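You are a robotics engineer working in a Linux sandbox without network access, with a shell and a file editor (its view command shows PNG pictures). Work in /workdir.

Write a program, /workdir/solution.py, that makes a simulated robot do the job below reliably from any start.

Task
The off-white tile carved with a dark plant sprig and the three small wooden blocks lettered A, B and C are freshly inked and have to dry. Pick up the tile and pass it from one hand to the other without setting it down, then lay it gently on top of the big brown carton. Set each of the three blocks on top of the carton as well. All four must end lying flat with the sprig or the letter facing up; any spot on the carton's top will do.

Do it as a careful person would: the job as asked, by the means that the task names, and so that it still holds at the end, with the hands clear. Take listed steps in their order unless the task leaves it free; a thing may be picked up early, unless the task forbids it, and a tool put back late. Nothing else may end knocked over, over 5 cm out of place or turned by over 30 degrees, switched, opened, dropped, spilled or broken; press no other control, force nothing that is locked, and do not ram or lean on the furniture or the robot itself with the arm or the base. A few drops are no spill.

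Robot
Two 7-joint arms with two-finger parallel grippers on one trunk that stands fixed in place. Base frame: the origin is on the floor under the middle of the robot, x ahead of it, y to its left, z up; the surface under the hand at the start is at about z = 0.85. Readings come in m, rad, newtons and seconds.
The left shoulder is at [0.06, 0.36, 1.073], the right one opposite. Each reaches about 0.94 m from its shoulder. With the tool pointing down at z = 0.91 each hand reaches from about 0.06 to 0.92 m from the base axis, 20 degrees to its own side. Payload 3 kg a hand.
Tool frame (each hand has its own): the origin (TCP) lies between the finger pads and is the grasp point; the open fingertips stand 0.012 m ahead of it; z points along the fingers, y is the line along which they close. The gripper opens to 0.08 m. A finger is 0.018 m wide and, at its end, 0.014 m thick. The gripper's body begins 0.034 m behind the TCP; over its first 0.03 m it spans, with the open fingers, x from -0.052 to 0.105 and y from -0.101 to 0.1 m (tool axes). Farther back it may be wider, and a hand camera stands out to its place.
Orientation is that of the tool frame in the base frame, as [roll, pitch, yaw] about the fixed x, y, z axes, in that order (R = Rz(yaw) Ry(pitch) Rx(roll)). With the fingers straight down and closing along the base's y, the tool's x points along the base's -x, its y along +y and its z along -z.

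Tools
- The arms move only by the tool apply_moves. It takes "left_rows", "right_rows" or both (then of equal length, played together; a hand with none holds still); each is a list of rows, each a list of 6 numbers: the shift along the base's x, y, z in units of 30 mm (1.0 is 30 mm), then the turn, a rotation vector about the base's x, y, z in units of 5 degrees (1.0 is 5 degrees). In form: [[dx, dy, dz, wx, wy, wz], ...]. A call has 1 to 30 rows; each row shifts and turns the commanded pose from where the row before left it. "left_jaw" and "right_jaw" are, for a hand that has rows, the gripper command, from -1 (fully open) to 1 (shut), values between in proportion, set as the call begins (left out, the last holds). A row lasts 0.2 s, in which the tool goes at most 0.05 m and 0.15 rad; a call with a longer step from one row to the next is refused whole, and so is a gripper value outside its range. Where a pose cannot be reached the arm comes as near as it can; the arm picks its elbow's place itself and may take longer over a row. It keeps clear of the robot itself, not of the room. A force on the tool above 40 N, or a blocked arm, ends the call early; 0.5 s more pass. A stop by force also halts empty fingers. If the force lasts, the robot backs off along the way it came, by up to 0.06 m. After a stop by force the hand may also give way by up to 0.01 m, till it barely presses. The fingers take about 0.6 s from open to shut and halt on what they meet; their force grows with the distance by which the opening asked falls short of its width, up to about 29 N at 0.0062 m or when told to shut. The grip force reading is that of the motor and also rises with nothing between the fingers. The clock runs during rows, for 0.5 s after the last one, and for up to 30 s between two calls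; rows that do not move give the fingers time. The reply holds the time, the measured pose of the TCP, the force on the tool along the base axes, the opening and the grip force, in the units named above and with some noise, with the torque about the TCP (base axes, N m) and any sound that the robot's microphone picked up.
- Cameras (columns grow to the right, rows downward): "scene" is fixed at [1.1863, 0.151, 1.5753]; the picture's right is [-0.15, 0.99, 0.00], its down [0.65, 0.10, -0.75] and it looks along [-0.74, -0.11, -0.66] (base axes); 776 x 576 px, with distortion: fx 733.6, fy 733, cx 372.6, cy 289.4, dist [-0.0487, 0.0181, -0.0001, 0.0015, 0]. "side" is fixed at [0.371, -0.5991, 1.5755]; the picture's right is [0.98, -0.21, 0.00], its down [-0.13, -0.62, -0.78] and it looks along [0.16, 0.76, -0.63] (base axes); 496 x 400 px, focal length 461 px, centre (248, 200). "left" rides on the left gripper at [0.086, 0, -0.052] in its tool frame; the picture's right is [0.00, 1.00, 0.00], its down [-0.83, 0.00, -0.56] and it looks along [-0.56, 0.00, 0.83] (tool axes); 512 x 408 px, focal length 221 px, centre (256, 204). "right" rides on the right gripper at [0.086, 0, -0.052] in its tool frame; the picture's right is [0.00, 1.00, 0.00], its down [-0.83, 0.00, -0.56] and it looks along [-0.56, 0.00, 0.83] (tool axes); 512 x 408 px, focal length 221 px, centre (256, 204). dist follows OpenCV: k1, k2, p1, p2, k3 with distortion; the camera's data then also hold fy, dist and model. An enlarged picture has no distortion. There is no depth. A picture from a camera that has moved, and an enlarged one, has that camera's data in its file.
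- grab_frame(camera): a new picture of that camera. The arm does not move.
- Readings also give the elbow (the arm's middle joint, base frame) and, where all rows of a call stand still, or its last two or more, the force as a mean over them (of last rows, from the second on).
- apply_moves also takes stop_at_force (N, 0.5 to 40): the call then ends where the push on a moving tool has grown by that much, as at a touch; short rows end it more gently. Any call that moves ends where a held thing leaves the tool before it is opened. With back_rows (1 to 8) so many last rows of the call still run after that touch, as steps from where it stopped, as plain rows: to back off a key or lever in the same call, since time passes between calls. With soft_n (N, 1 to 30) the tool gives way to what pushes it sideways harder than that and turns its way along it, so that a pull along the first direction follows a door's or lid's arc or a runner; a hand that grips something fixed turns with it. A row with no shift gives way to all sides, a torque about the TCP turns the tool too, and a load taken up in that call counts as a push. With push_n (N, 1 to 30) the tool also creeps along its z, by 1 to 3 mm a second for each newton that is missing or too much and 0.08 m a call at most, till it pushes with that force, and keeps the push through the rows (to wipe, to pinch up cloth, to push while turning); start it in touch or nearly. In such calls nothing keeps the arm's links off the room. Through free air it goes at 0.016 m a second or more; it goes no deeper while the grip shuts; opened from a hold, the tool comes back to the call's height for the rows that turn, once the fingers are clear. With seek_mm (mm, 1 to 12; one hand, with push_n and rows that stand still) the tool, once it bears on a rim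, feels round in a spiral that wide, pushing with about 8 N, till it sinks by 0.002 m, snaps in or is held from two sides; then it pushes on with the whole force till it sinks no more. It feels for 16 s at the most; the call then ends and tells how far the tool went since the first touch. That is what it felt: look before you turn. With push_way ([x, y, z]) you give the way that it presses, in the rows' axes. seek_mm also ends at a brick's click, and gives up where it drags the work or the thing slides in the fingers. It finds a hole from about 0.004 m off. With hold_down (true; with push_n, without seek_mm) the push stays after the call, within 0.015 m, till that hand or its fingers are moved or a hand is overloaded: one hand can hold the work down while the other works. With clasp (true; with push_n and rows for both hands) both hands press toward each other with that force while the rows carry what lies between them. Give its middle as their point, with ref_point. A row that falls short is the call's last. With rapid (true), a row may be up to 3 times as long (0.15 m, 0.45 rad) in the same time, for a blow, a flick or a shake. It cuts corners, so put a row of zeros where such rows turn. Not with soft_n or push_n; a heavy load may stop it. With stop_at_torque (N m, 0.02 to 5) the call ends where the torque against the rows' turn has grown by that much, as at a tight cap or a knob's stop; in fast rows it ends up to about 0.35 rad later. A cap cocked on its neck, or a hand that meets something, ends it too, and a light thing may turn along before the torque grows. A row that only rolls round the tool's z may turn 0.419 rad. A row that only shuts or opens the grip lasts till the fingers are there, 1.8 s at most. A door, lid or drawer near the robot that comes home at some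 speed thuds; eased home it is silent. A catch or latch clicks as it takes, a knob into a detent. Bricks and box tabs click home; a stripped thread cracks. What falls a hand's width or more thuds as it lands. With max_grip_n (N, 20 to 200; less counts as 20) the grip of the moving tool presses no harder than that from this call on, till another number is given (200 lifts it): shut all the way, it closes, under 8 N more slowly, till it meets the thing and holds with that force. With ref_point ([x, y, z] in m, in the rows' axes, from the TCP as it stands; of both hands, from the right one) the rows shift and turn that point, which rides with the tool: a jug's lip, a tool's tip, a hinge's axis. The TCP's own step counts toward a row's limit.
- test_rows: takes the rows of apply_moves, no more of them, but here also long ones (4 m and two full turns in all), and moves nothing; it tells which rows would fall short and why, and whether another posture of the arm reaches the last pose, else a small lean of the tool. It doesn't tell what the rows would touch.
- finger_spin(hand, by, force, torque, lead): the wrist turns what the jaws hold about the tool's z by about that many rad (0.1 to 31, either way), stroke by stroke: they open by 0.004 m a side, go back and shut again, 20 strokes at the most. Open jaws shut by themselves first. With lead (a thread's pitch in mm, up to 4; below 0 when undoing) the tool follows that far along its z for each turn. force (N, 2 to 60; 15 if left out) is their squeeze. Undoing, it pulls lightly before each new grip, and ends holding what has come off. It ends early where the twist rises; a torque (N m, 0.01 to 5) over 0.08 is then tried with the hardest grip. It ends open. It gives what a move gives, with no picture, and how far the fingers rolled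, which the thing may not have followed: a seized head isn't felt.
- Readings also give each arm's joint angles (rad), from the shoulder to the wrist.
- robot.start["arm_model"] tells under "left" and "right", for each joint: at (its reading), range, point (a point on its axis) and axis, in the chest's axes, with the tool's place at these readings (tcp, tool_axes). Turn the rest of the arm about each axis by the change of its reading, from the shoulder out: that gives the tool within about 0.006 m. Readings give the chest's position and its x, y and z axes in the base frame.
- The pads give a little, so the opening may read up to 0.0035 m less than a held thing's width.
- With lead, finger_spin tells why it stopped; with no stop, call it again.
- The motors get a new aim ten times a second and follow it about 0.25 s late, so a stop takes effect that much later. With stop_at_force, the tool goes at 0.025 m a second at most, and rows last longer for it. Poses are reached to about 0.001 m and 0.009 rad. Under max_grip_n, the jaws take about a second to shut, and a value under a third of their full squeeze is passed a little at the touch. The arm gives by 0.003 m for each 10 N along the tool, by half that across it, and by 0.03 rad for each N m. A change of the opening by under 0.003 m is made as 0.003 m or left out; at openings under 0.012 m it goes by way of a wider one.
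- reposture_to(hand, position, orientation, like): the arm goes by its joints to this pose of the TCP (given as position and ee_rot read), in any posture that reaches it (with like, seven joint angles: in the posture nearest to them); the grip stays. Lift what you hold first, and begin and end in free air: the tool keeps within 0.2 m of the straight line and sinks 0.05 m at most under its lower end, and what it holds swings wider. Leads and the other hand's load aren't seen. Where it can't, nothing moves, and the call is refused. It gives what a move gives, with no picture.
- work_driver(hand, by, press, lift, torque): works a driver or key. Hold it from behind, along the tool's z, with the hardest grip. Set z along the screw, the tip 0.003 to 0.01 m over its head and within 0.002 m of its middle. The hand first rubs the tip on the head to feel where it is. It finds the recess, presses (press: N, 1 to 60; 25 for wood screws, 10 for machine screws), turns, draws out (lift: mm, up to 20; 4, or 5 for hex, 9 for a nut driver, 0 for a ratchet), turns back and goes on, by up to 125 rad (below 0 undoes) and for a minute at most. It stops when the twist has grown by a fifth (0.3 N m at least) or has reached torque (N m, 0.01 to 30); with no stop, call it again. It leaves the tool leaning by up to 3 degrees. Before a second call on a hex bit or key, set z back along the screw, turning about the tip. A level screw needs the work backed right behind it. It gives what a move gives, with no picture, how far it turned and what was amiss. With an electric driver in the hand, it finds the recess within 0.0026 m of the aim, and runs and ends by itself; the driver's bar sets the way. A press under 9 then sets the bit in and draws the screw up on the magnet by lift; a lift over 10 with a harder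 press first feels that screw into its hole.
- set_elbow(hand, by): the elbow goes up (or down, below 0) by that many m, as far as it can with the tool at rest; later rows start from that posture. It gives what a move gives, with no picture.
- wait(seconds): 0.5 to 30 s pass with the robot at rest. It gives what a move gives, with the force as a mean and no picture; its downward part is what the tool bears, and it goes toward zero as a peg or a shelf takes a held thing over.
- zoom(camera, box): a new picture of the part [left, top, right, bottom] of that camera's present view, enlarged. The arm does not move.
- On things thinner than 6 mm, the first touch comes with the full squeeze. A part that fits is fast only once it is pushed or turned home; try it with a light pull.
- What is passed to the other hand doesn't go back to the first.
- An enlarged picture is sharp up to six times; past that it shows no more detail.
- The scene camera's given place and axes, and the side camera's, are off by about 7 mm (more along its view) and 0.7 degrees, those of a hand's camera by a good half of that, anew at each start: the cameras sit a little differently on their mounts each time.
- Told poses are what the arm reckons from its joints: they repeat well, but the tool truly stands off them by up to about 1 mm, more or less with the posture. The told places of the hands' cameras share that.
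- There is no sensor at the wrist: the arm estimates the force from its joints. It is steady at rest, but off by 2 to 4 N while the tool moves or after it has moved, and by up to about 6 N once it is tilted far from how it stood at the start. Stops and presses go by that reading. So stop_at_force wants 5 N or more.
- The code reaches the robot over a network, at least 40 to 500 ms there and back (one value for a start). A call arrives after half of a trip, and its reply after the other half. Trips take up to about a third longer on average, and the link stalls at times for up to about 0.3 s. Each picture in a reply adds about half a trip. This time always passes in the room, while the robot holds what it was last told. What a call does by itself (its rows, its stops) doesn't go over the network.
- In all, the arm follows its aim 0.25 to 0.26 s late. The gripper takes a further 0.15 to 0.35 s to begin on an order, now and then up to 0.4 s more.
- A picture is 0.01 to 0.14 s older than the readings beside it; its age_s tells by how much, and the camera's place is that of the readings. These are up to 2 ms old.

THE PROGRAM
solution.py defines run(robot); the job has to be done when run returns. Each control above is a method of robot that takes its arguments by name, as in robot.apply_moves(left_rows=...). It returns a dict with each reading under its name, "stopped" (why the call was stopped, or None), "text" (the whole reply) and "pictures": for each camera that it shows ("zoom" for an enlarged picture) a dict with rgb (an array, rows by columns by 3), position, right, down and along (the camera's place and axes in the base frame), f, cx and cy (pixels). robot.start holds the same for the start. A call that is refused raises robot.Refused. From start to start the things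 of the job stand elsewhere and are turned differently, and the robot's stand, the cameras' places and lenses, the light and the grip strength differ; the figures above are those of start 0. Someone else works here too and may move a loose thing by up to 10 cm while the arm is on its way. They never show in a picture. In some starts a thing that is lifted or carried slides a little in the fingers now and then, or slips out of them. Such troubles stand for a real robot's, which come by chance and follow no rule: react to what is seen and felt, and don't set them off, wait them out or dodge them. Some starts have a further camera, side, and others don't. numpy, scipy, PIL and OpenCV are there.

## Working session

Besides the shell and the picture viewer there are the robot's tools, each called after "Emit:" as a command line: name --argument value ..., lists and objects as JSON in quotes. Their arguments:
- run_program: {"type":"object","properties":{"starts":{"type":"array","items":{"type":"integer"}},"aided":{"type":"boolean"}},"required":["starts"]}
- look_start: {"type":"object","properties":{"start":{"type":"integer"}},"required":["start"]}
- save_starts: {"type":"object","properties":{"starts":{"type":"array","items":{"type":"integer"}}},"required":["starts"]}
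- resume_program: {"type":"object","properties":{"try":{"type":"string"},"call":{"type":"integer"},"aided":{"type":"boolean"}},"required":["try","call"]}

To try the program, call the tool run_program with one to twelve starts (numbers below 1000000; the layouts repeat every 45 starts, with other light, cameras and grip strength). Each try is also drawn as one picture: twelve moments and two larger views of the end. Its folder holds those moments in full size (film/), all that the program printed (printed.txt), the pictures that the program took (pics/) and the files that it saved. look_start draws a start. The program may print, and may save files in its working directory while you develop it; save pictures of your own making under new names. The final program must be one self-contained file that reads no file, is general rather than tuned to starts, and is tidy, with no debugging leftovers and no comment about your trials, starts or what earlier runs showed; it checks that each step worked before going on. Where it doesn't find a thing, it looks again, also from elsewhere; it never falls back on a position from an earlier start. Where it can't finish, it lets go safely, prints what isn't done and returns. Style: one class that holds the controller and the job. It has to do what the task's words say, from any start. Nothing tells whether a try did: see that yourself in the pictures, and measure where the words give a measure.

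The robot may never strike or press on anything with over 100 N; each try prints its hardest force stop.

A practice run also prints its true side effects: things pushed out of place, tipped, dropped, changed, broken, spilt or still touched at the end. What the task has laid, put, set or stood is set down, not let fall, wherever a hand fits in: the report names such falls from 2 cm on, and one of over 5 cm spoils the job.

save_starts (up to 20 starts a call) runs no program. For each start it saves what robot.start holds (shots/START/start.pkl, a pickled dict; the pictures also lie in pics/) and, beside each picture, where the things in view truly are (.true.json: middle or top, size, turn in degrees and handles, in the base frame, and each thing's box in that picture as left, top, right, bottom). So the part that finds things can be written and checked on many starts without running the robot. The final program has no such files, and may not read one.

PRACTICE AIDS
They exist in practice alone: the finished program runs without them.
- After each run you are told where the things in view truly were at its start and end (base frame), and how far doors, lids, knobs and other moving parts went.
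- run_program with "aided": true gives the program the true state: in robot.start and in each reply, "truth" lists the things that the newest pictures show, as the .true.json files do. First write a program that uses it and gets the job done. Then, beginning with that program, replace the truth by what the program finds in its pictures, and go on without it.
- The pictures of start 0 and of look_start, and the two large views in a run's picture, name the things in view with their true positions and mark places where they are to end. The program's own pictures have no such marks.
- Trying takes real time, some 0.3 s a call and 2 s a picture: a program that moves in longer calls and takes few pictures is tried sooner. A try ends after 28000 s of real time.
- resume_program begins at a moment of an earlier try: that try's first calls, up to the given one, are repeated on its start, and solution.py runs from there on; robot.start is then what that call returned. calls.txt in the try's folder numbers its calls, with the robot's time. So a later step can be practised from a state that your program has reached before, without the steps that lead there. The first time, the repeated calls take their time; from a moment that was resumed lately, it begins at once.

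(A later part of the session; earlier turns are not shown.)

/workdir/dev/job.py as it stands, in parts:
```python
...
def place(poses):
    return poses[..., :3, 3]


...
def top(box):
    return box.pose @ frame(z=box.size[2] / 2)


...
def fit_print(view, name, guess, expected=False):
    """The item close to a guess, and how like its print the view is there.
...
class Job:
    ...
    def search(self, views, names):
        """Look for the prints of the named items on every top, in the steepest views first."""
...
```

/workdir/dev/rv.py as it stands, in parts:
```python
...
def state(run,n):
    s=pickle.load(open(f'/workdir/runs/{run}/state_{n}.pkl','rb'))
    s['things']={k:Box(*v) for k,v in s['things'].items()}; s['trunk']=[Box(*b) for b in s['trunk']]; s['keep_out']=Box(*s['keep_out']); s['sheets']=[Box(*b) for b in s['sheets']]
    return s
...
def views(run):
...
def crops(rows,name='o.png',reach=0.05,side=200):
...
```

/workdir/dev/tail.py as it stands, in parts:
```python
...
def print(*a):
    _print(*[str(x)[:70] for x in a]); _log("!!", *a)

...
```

```bash
cd /workdir/dev; grep -n "" ../runs/030_start244/debug.txt | sed -n '1,200p' | grep -v "stop_at_force\|open=0.08" | cut -c1-250 | sed -n '22,90p'
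```

```text
28:    carton (0.8686,-0.1724,0.9500,73.3)
29:    carton (0.8686,-0.1724,0.9500,73.4)
30:    notice tile (0.8080,-0.0583,1.0960,176.5) d=2 L=0.93
32:    left {} open=0.044 -> w=0.0437 at [ 0.8104 -0.0053  1.0551] F=[ 4.3 -4.2  0.4] stop=
33:    notice tile (0.8084,-0.0577,1.0560,177.1) d=1 L=0.94
34:  (call 56)
35:[134] push_tile_in []
36:[134] push []
37:!! Trouble: no safe way for the right hand
38:[140] survey []
39:[140] swing ['right']
41:    carton (0.8684,-0.1744,0.9500,73.1); book (0.4486,-0.1815,0.8590,0.3); table (0.6702,0.0042,0.4250,0.5); tile (0.8079,-0.0599,1.0560,177.3); A (0.6775,0.0459,0.8615,-152.7); B (0.6318,-0.0228,0.8615,83.8); C (0.6187,0.2521,0.8615,-66.2)
42:  (call 70)
43:[161] push_tile_in []
44:[161] push []
45:    notice tile (0.8086,-0.0568,1.0560,178.1) d=3 L=0.92; A unseen; B unseen; C unseen
48:    notice tile (0.8202,-0.1134,1.0560,178.5) d=1 L=0.92
49:  (call 79)
50:[186] move_block []
51:    notice B (0.6315,-0.0238,0.8615,82.9) d=1 L=0.97; A (0.6781,0.0444,0.8615,-153.7) d=2 L=0.97; C (0.6187,0.2521,0.8615,-66.2) d=0 L=0.95
53:    right {} open=0 -> w=0.0000 at [ 0.6317 -0.0228  0.868 ] F=[ 1.1 -0.2  0. ] stop=
54:    right {} open=0.07 -> w=0.0698 at [ 0.6317 -0.0228  0.868 ] F=[ 1.2 -0.2 -0.2] stop=
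55:!! Trouble: the right hand didn't get hold of B
56:[209] survey []
57:    carton (0.8684,-0.1742,0.9500,72.7); book (0.4485,-0.1814,0.8590,0.5); table (0.6702,0.0042,0.4250,0.5); tile (0.8192,-0.1147,1.0560,177.8); A (0.6775,0.0459,0.8615,-152.7); B (0.5384,-0.0036,0.8615,81.9); C (0.6186,0.2520,0.8615,-67.1)
58:  (call 98)
59:[228] move_block []
60:    notice B (0.5382,-0.0036,0.8615,81.3) d=1 L=0.97; A (0.6783,0.0443,0.8615,-153.4) d=2 L=0.97; C (0.6186,0.2520,0.8615,-67.1) d=0 L=0.95
62:    right {} open=0 -> w=0.0493 at [ 0.5376 -0.0053  0.868 ] F=[ 1.3 -0.4 -0.6] stop=
63:[249] set_block ['right']
65:    right {} open=0.0713 -> w=0.0713 at [ 0.7687 -0.2237  1.0678] F=[ 1.8 -1.1 -0.5] stop=
66:    notice B (0.7675,-0.2218,1.0615,89.9) d=2 L=0.97
67:  (call 110)
68:[264] move_block []
69:    notice A unseen; C unseen
70:!! Trouble: A doesn't show where it was
71:[274] survey []
72:    carton (0.8680,-0.1741,0.9500,73.0); book (0.4488,-0.1817,0.8590,0.3); table (0.6702,0.0042,0.4250,0.5); tile (0.8187,-0.1149,1.0560,178.2); A (0.6777,0.0458,0.8615,-152.8); B (0.7670,-0.2235,1.0615,89.8); C (0.6189,0.2520,0.8615,-66.0)
73:  (call 124)
74:[293] move_block []
75:    notice A (0.6783,0.0449,0.8615,-154.1) d=1 L=0.87; C unseen
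77:    right {} open=0 -> w=0.0496 at [0.6751 0.0433 0.868 ] F=[ 0.9  0.2 -1.3] stop=
78:[315] set_block ['right']
80:    right {} open=0.0716 -> w=0.0716 at [ 0.8546 -0.2353  1.067 ] F=[ 0.9 -1.  -0.2] stop=
81:    notice A unseen
82:[331] examine ['A']
83:  (call 138)
84:[337] move_block []
85:    notice C (0.6215,0.2501,0.8615,-65.8) d=3 L=0.96
87:    right {} open=0 -> w=0.0335 at [0.6164 0.2476 0.8675] F=[ 2.8  0.3 -1.3] stop=
88:[355] set_block ['right']
90:    right {} open=0.0555 -> w=0.0555 at [ 0.9102 -0.1887  1.0674] F=[ 2.  -1.6 -0.2] stop=
91:    notice C (0.9156,-0.1896,1.0615,-91.5) d=2 L=0.97
92:  (call 151)
93:[372] inspect []
94:    carton (0.8681,-0.1733,0.9500,73.1)
95:    notice tile (0.8184,-0.1144,1.0560,177.6) d=1 L=0.94; A (0.8559,-0.2351,1.0615,-150.0) d=1 L=0.96; B (0.7666,-0.2223,1.0615,89.8) d=1 L=0.97; C (0.9156,-0.1896,1.0615,-91.5) d=0 L=0.97
96:!! All four lie on the carton.
```

View /workdir/runs/030_start243/film.png

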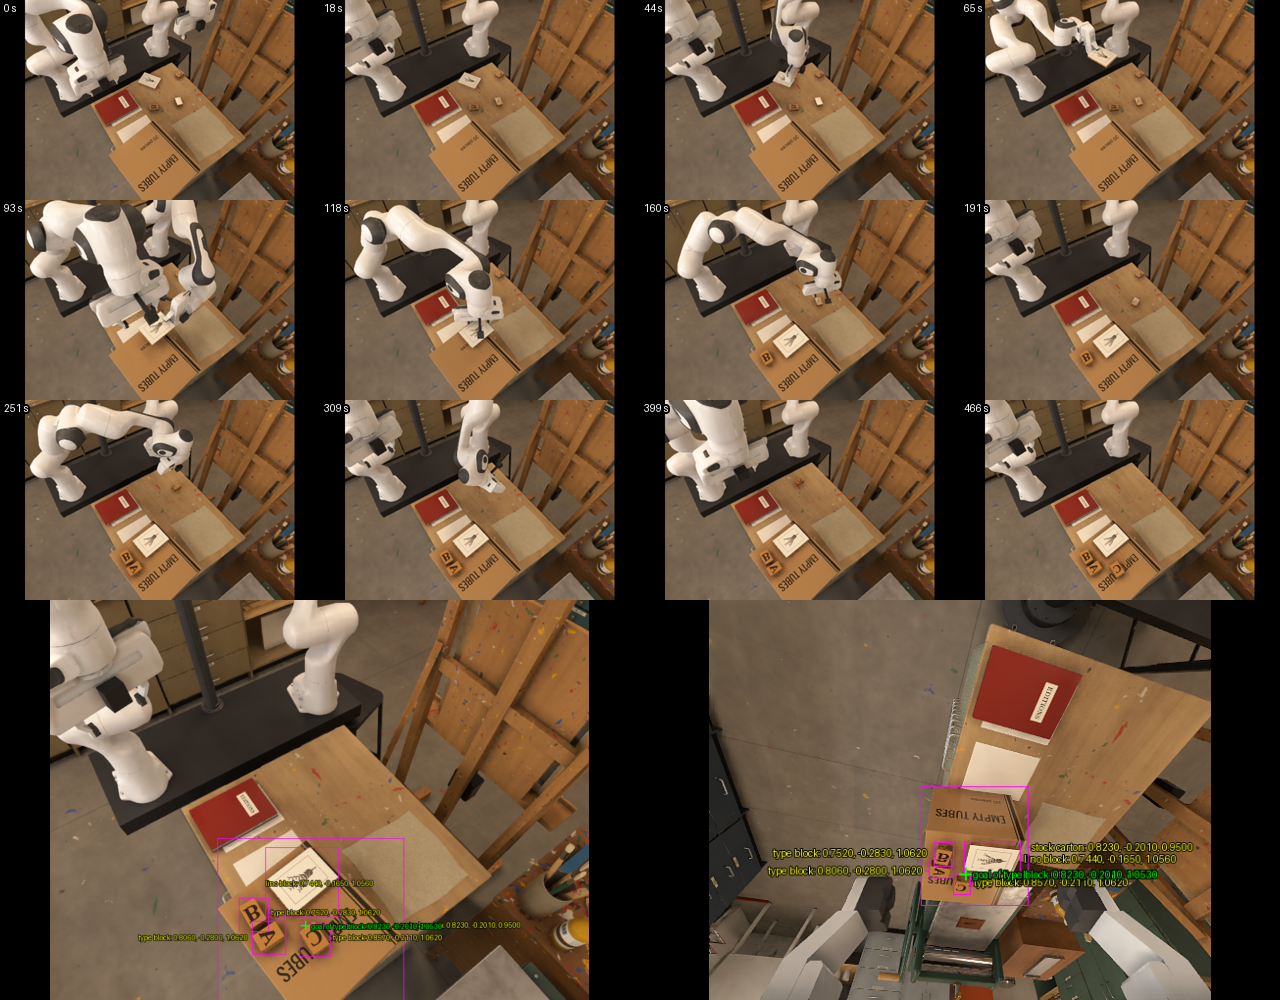

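```bash
cd /workdir/dev; cat > t49.py <<'E'
from rv import *
import re
rows=[]
for run,name in (('030_start244','A'),('030_start239','A')):
    V=views(run); L=open(f'/workdir/runs/{run}/debug.txt').read().split('\n')
    i=[k for k,l in enumerate(L) if "doesn't show" in l][0]
    n=int(re.search(r'call (\d+)',[l for l in L[:i] if '(call' in l][-1]).group(1))
    m=int(re.search(r'call (\d+)',[l for l in L[i:] if '(call' in l][0]).group(1))
    row=[]
    for c in (n,m):
        b=state(run,c)['things'][name]; k=min(x for x in V if x>c)
        row.append((V[k],place(top(b)),f'{k} {fit_print(V[k],name,b,True)[1]:.2f}',b))
    rows.append(row)
run='030_start244'; V=views(run); b=state(run,138)['things']['A']
rows[0]+=[(V[k],place(top(b)),f'{k} {fit_print(V[k],"A",b,True)[1]:.2f}',b) for k in V if 130<k<=138]
crops(rows,reach=0.07,side=260)
E
python t49.py
```

```text
(no output)
```

View /workdir/dev/o.png

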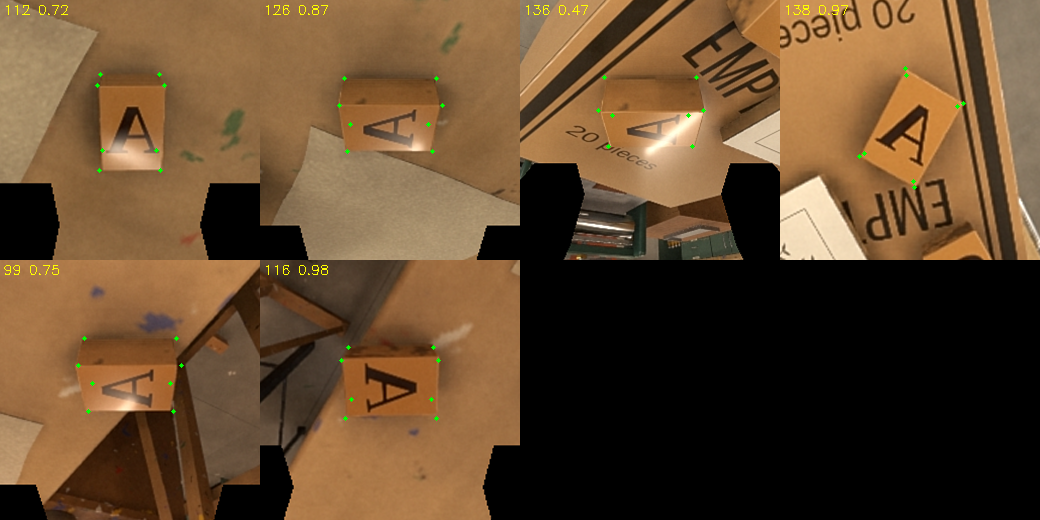

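```bash
cd /workdir/dev; sed -i "s/if '\] move_block' in l:/if '] move_block' in l and '(call' in L[i-1]:/" t50.py; time python t50.py
```

```text
208
193 69 A 0.02 0.56 0.02 0.56 0.02 0.56
219 53 A 0.11 0.23 0.23 0.18 0.23 0.17
229 133 A 0.14 0.29 0.13 0.25 0.13 0.3
227 91 C 0.25 0.48 0.24 0.5 0.19 0.49
229 135 A 0.25 0.36 0.03 0.39 0.1 0.42
224 59 C 0.29 0.33 0.27 0.32 0.24 0.28
227 139 B 0.33 0.39 0.18 0.42 0.27 0.4
193 66 A 0.37 0.45 0.37 0.41 0.38 0.46
227 212 B 0.38 0.38 0.27 0.45 0.28 0.41
227 185 B 0.39 0.39 0.28 0.41 0.28 0.39
224 61 C 0.43 0.36 0.29 0.35 0.29 0.33
229 86 B 0.58 0.58 0.62 0.59 0.61 0.56
216 67 A 0.59 0.57 0.66 0.53 0.64 0.52
206 112 C 0.63 0.49 0.64 0.42 0.62 0.4
225 206 C 0.65 0.48 0.65 0.48 0.64 0.49
225 237 C 0.65 0.41 0.65 0.42 0.64 0.42
206 97 C 0.67 0.47 0.69 0.41 0.67 0.38
244 110 A 0.72 0.44 0.74 0.53 0.74 0.54
219 102 C 0.74 0.39 0.78 0.39 0.77 0.37
239 92 A 0.75 0.39 0.78 0.46 0.76 0.45
194 86 A 0.76 0.42 0.8 0.44 0.76 0.46
244 124 A 0.87 0.48 0.86 0.49 0.82 0.48
[0.97  0.635 0.97  0.635 0.96  0.63 ] [0.99 0.97 0.99 0.97 0.99 0.96]
[('223', 'C', 0.97, 0.97, 0.96), ('227', 'B', 0.74, 0.74, 0.73), ('227', 'B', 0.74, 0.74, 0.73), ('226', 'B', 0.73, 0.73, 0.72), ('231', 'B', 0.73, 0.73, 0.73), ('236', 'B', 0.73, 0.73, 0.72)]
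real	1m28.170s
user	2m44.346s
sys	0m3.129s
```

```bash
cd /workdir/dev; cp job.py job_v5.py; awk 'length>104{print FNR": "$0}' job.py; python -m pyflakes job.py 2>&1 | head; python - <<'E'
import re
s=open('job.py').read()
for n in re.findall(r'def (\w+)',s)+re.findall(r'^([A-Z_]+) =',s,re.M):
    if len(re.findall(r'\b'+n+r'\b',s))<2: print('unused',n)
E
```

```text
192:     """Level tool poses at the rim of each tile, aimed at its middle along some ways, or skew to that."""
297:     """Centres and radii of balls that cover the arm, from the shoulder to the fingers and their cargo."""
310:     radii = np.r_[[radius for _, radius in arm], PALM[:, 3], FINGER[:, 3], FINGER[:, 3], np.zeros(len(cargo))]
394:     return view._replace(rgb=cv2.GaussianBlur(view.rgb, (0, 0), np.sqrt((blur / pixel) ** 2 - 0.64))), blur
466:         one, other = (shades(view, (at + side * across[:, None]).reshape(len(poses), -1, 2)) for side in (1, -1))
478:     nudges = frame(*choices((-0.001, 0, 0.001), (-0.001, 0, 0.001), 0, np.array([-0.15, 0, 0.15]) / size.max()))
493:     return best_of(find_outline(views, size, spots, screen, np.arange(0, 180, stride)) for size in sizes)
498:     poses = (shape.pose @ frame(yaw=[0, 90, 180, -90])[:, None] @ inv(face_turns()[1:])).reshape(-1, 4, 4)
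511:     likeness = [fit_print(view, name, box, expected=True)[1] for view in views if steepness(view, top(box)) > 0.3]
580:         middle, size, yaw = cv2.minAreaRect(grid[outline[:, 0, 1], outline[:, 0, 0], :2].astype(np.float32))
595:             model = {key: np.array(value, float) for key, value in robot.start["arm_model"][hand].items()}
600:             (self.resting[hand],), _ = postures_at(model, self.joints(hand)[None], with_lens_at(*LOOKOUTS[hand][-1])[None])
637:             self.readings = self.robot.apply_moves(**{f"{hand}_rows": rows[first:first + 30]}, **options)
664:                 step = np.r_[(place(goal) - place(start)) / 0.03, np.degrees(turn_between(start, goal)) / 5]
691:                 raise RuntimeError(f"the {hand} arm didn't take its posture: {stopped or 'out of reach'}")
758:             gaps.append((cdist(centres.reshape(-1, 3), rivals) - rival_radii - margin).min(1).reshape(len(joints), -1))
764:         """The cost of following each path from a posture, infinite if it can't be done, and the last angles.
825:                         plans[i] = Plan(cost, i, None if postures is None else start, route[i], steps[i], end)
851:         ways = np.concatenate([np.linspace(start, vias, 30, axis=1), np.linspace(vias, posture, 30, axis=1)], 1)
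870:         tops = [name for name in ("table", "book", "carton", "tile") if name in self.things and name != but
889:         return View(picture["rgb"].astype(np.float32), pose, picture["f"], np.array([picture["cx"], picture["cy"]]))
896:                   for y, z in ((-0.002, 0.013), (0.016, 0.013), (-0.002, -0.01), (0.005, -0.045), (0.03, -0.045))]
900:             outline = cv2.convexHull(np.rint(pixels(view, apply(self.tool(hand), part))).astype(np.int32))
907:                     cv2.circle(view.rgb, np.rint(at).astype(int).tolist(), round(view.focal * radius / depth), (np.nan,) * 3, -1)
911:         """Tool poses for a view of a point and their costs: best from above and unlike shunned views."""
919:             cost += 50 * np.maximum(0.025 - (cdist(point + share * (lens - point), centres) - radii).min(1), 0)
932:         for hand in sorted(set(OTHER) - set(self.loads), key=lambda hand: norm(point - self.models[hand]["point"][1])):
961:         return Box(frame(*place(box.pose), heading(box.pose)), box.size) if likeness > LIKENESS[name] else None
981:         if not any(self.notice(view, [name]) for view in self.look_round(place(self.things[name].pose), 0.25)):
987:         near, far = (find_box([view], SIZES["carton"], middle, reach, 0.006, colour) for reach in (0.01, 0.12))
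1012:                                 and not hidden(place(top(found)), place(view.pose), self.things["carton"])):
1021:                 warm = np.array([np.where(hidden(spots + [0, 0, 0.002], place(view.pose), carton), np.nan,
1022:                                           warmth(sample(view, spots[None]))[0, :, 0]) for view in views])
1026:                     free &= np.ma.median(np.ma.masked_invalid(warm - np.nanmedian(warm)), 0).filled(0) > 0.08
1035:         """Find out from close by whether a missing item lies at a spot, which it is, and on which face."""
1041:             other, box, likeness = best_of((other, *find_print(view, other, middle, 0.04, expected=True))
1051:             other, box, _ = best_of((other, box, letter_evidence(views, other, box) + 0.01 * (other == name))
1072:         self.keep_out = Box(table.pose @ frame(0, table.size[1] / 2 + 0.35, 0.5), np.array([0.66, 0.2, 2.0]))
1087:         carton, fit = find_box(views["right"], SIZES["carton"], np.array([0.72, -0.15, CARTON_TOP]), 0.3, 0.006, colour)
1092:         book, fit = find_box(every, SIZES["book"], middle + [0, 0, SIZES["book"][2]], 0.35, 0.008, redness)
1119:         """Note that a last look didn't bear out an item's place; tell whether that was so there before."""
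1124:         """Go up to an item, look at it once more, and fit the plan's steps to it; None if it has moved."""
1143:         steps = sequence(frame(z=0.15) @ ready, ready, grips, frame(z=0.03) @ grips, frame(z=0.05) @ drawn_in,
1162:             worth = [plan.cost for plan in self.pinch_options(ends, 0.008, skews)] + 60 * (0.026 - inside)
1170:         return tracks, worth[end] + 4 * norm(np.diff(place(tracks), axis=1), axis=2).sum(1) + 2 * (via > 0)
1173:         """For each track and box, by how much the tile and the pushing fingers stay clear of the box."""
1190:         blocks = {name: self.things.pop(name) for name in BLOCKS if self.support(name) in ("table", "tile")}
1214:         leaning = frame(-0.003 * (lean > 0), 0, 0.0014 * (lean > 0), pitch=-lean) @ frame(yaw=facing) @ DOWN
1217:                          goals[goal] @ touching, goals[goal] @ behind, frame(z=HOVER) @ goals[goal] @ behind)
1219:         plans = {hand: cheapest(self.options(hand, steps, opening, extra, touch="tile", rival=self.resting[other]))
1236:         """Take the fingers at the tile's rim to a goal, as long as looks show the tile in front of them."""
1237:         hold, way = inv(self.aims[hand]) @ self.things["tile"].pose, place(goal) - place(self.aims[hand])
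1253:         steps = self.approach("right", "tile", plan._replace(route=[*plan.route, plan.steps[1]]), PINCH_OPENING, "left")
1261:         """The left hand's ways to take the tile by an end from the right hand's pose, and their costs."""
1270:         givers = frame(*choices((0.32, 0.38, 0.44), (-0.04, 0.03, 0.1), (1.05, 1.12), (-15, 0, 15, 30))) @ LEVEL
1276:                        *(gap(middles, box, 2) for box in self.clutter("table", ()) if box.size[2] > 0.01)], 0)
1283:                 taking = cheapest(self.options("left", steps, PINCH_OPENING, extra, touch="tile", rival=giving.joints))
1312:         free = footprint_gaps(tools @ hold, SIZES["tile"], self.clutter(support, ["tile"])).min(1) > 0.02
1314:         extra = np.where(free & (inside > 0.012), 0.02 * np.abs(skew) + 100 * np.maximum(0.025 - inside, 0), np.inf)
1365:         spot, yaw, lean = choices(np.arange(len(spots)), np.arange(0, 360, 30), np.flatnonzero(costs <= costs.min() + 1.2))
1368:         free = np.min([gap(points, other, 2).min(1) for other in self.clutter(support, [name]) + (lane or [])], 0)
1370:         far = np.max([norm(spots - self.models[user]["point"][1], axis=1) for user in ([hand] if lane is None else OTHER)], 0)
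1372:         cost = (60 * np.maximum(0.03 - free, 0) + 30 * np.maximum(wanted - margin, 0) + 3 * far[spot] + costs[lean]
1375:             cost += 1.5 * self.chance.random(360)[yaw]  # so that a block doesn't keep lying the same awkward way
1378:         return cheapest(self.options(hand, sequence(frame(z=0.045) @ tools, tools)[best], opening, cost[best],
1382:         """For each lean of the hand, its best plan to grip a block by two sides, with the jaws' opening.
1394:         extra = (0.03 * np.abs(lean) + 0.05 * np.abs(skew) + 150 * shift + 4 * norm(place(grips) - self.models[hand]["point"][1], axis=1)
1396:         plans = self.options(hand, sequence(frame(z=HOVER) @ grips, grips, frame(z=HOVER) @ grips), opening,
1398:         best = [cheapest([plans[i] for i in np.flatnonzero(lean == value)]) for value in np.unique(lean)]
1403:         """Move a block to the carton, or else over the table: to turn it, into reach, or out of a lane."""
1405:             grasps = [grasp for name in names for hand in OTHER for grasp in self.grasp_options(hand, name, cramped)]
1408:                     setting = self.plan_setting(grasp.hand, grasp.name, grasp.hold, grasp.opening, keep_free,
1409:                                                 joints=grasp.plan.joints, rival=self.resting[OTHER[grasp.hand]])
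1464:         return [name for name in ITEMS if name not in self.placed or self.astray(name) or not faces_up(self.things[name])]
1531:         print(f"Not on the carton as asked: {', '.join(undone)}" if undone else "All four lie on the carton.")
python3.13: No module named pyflakes
unused __init__
```

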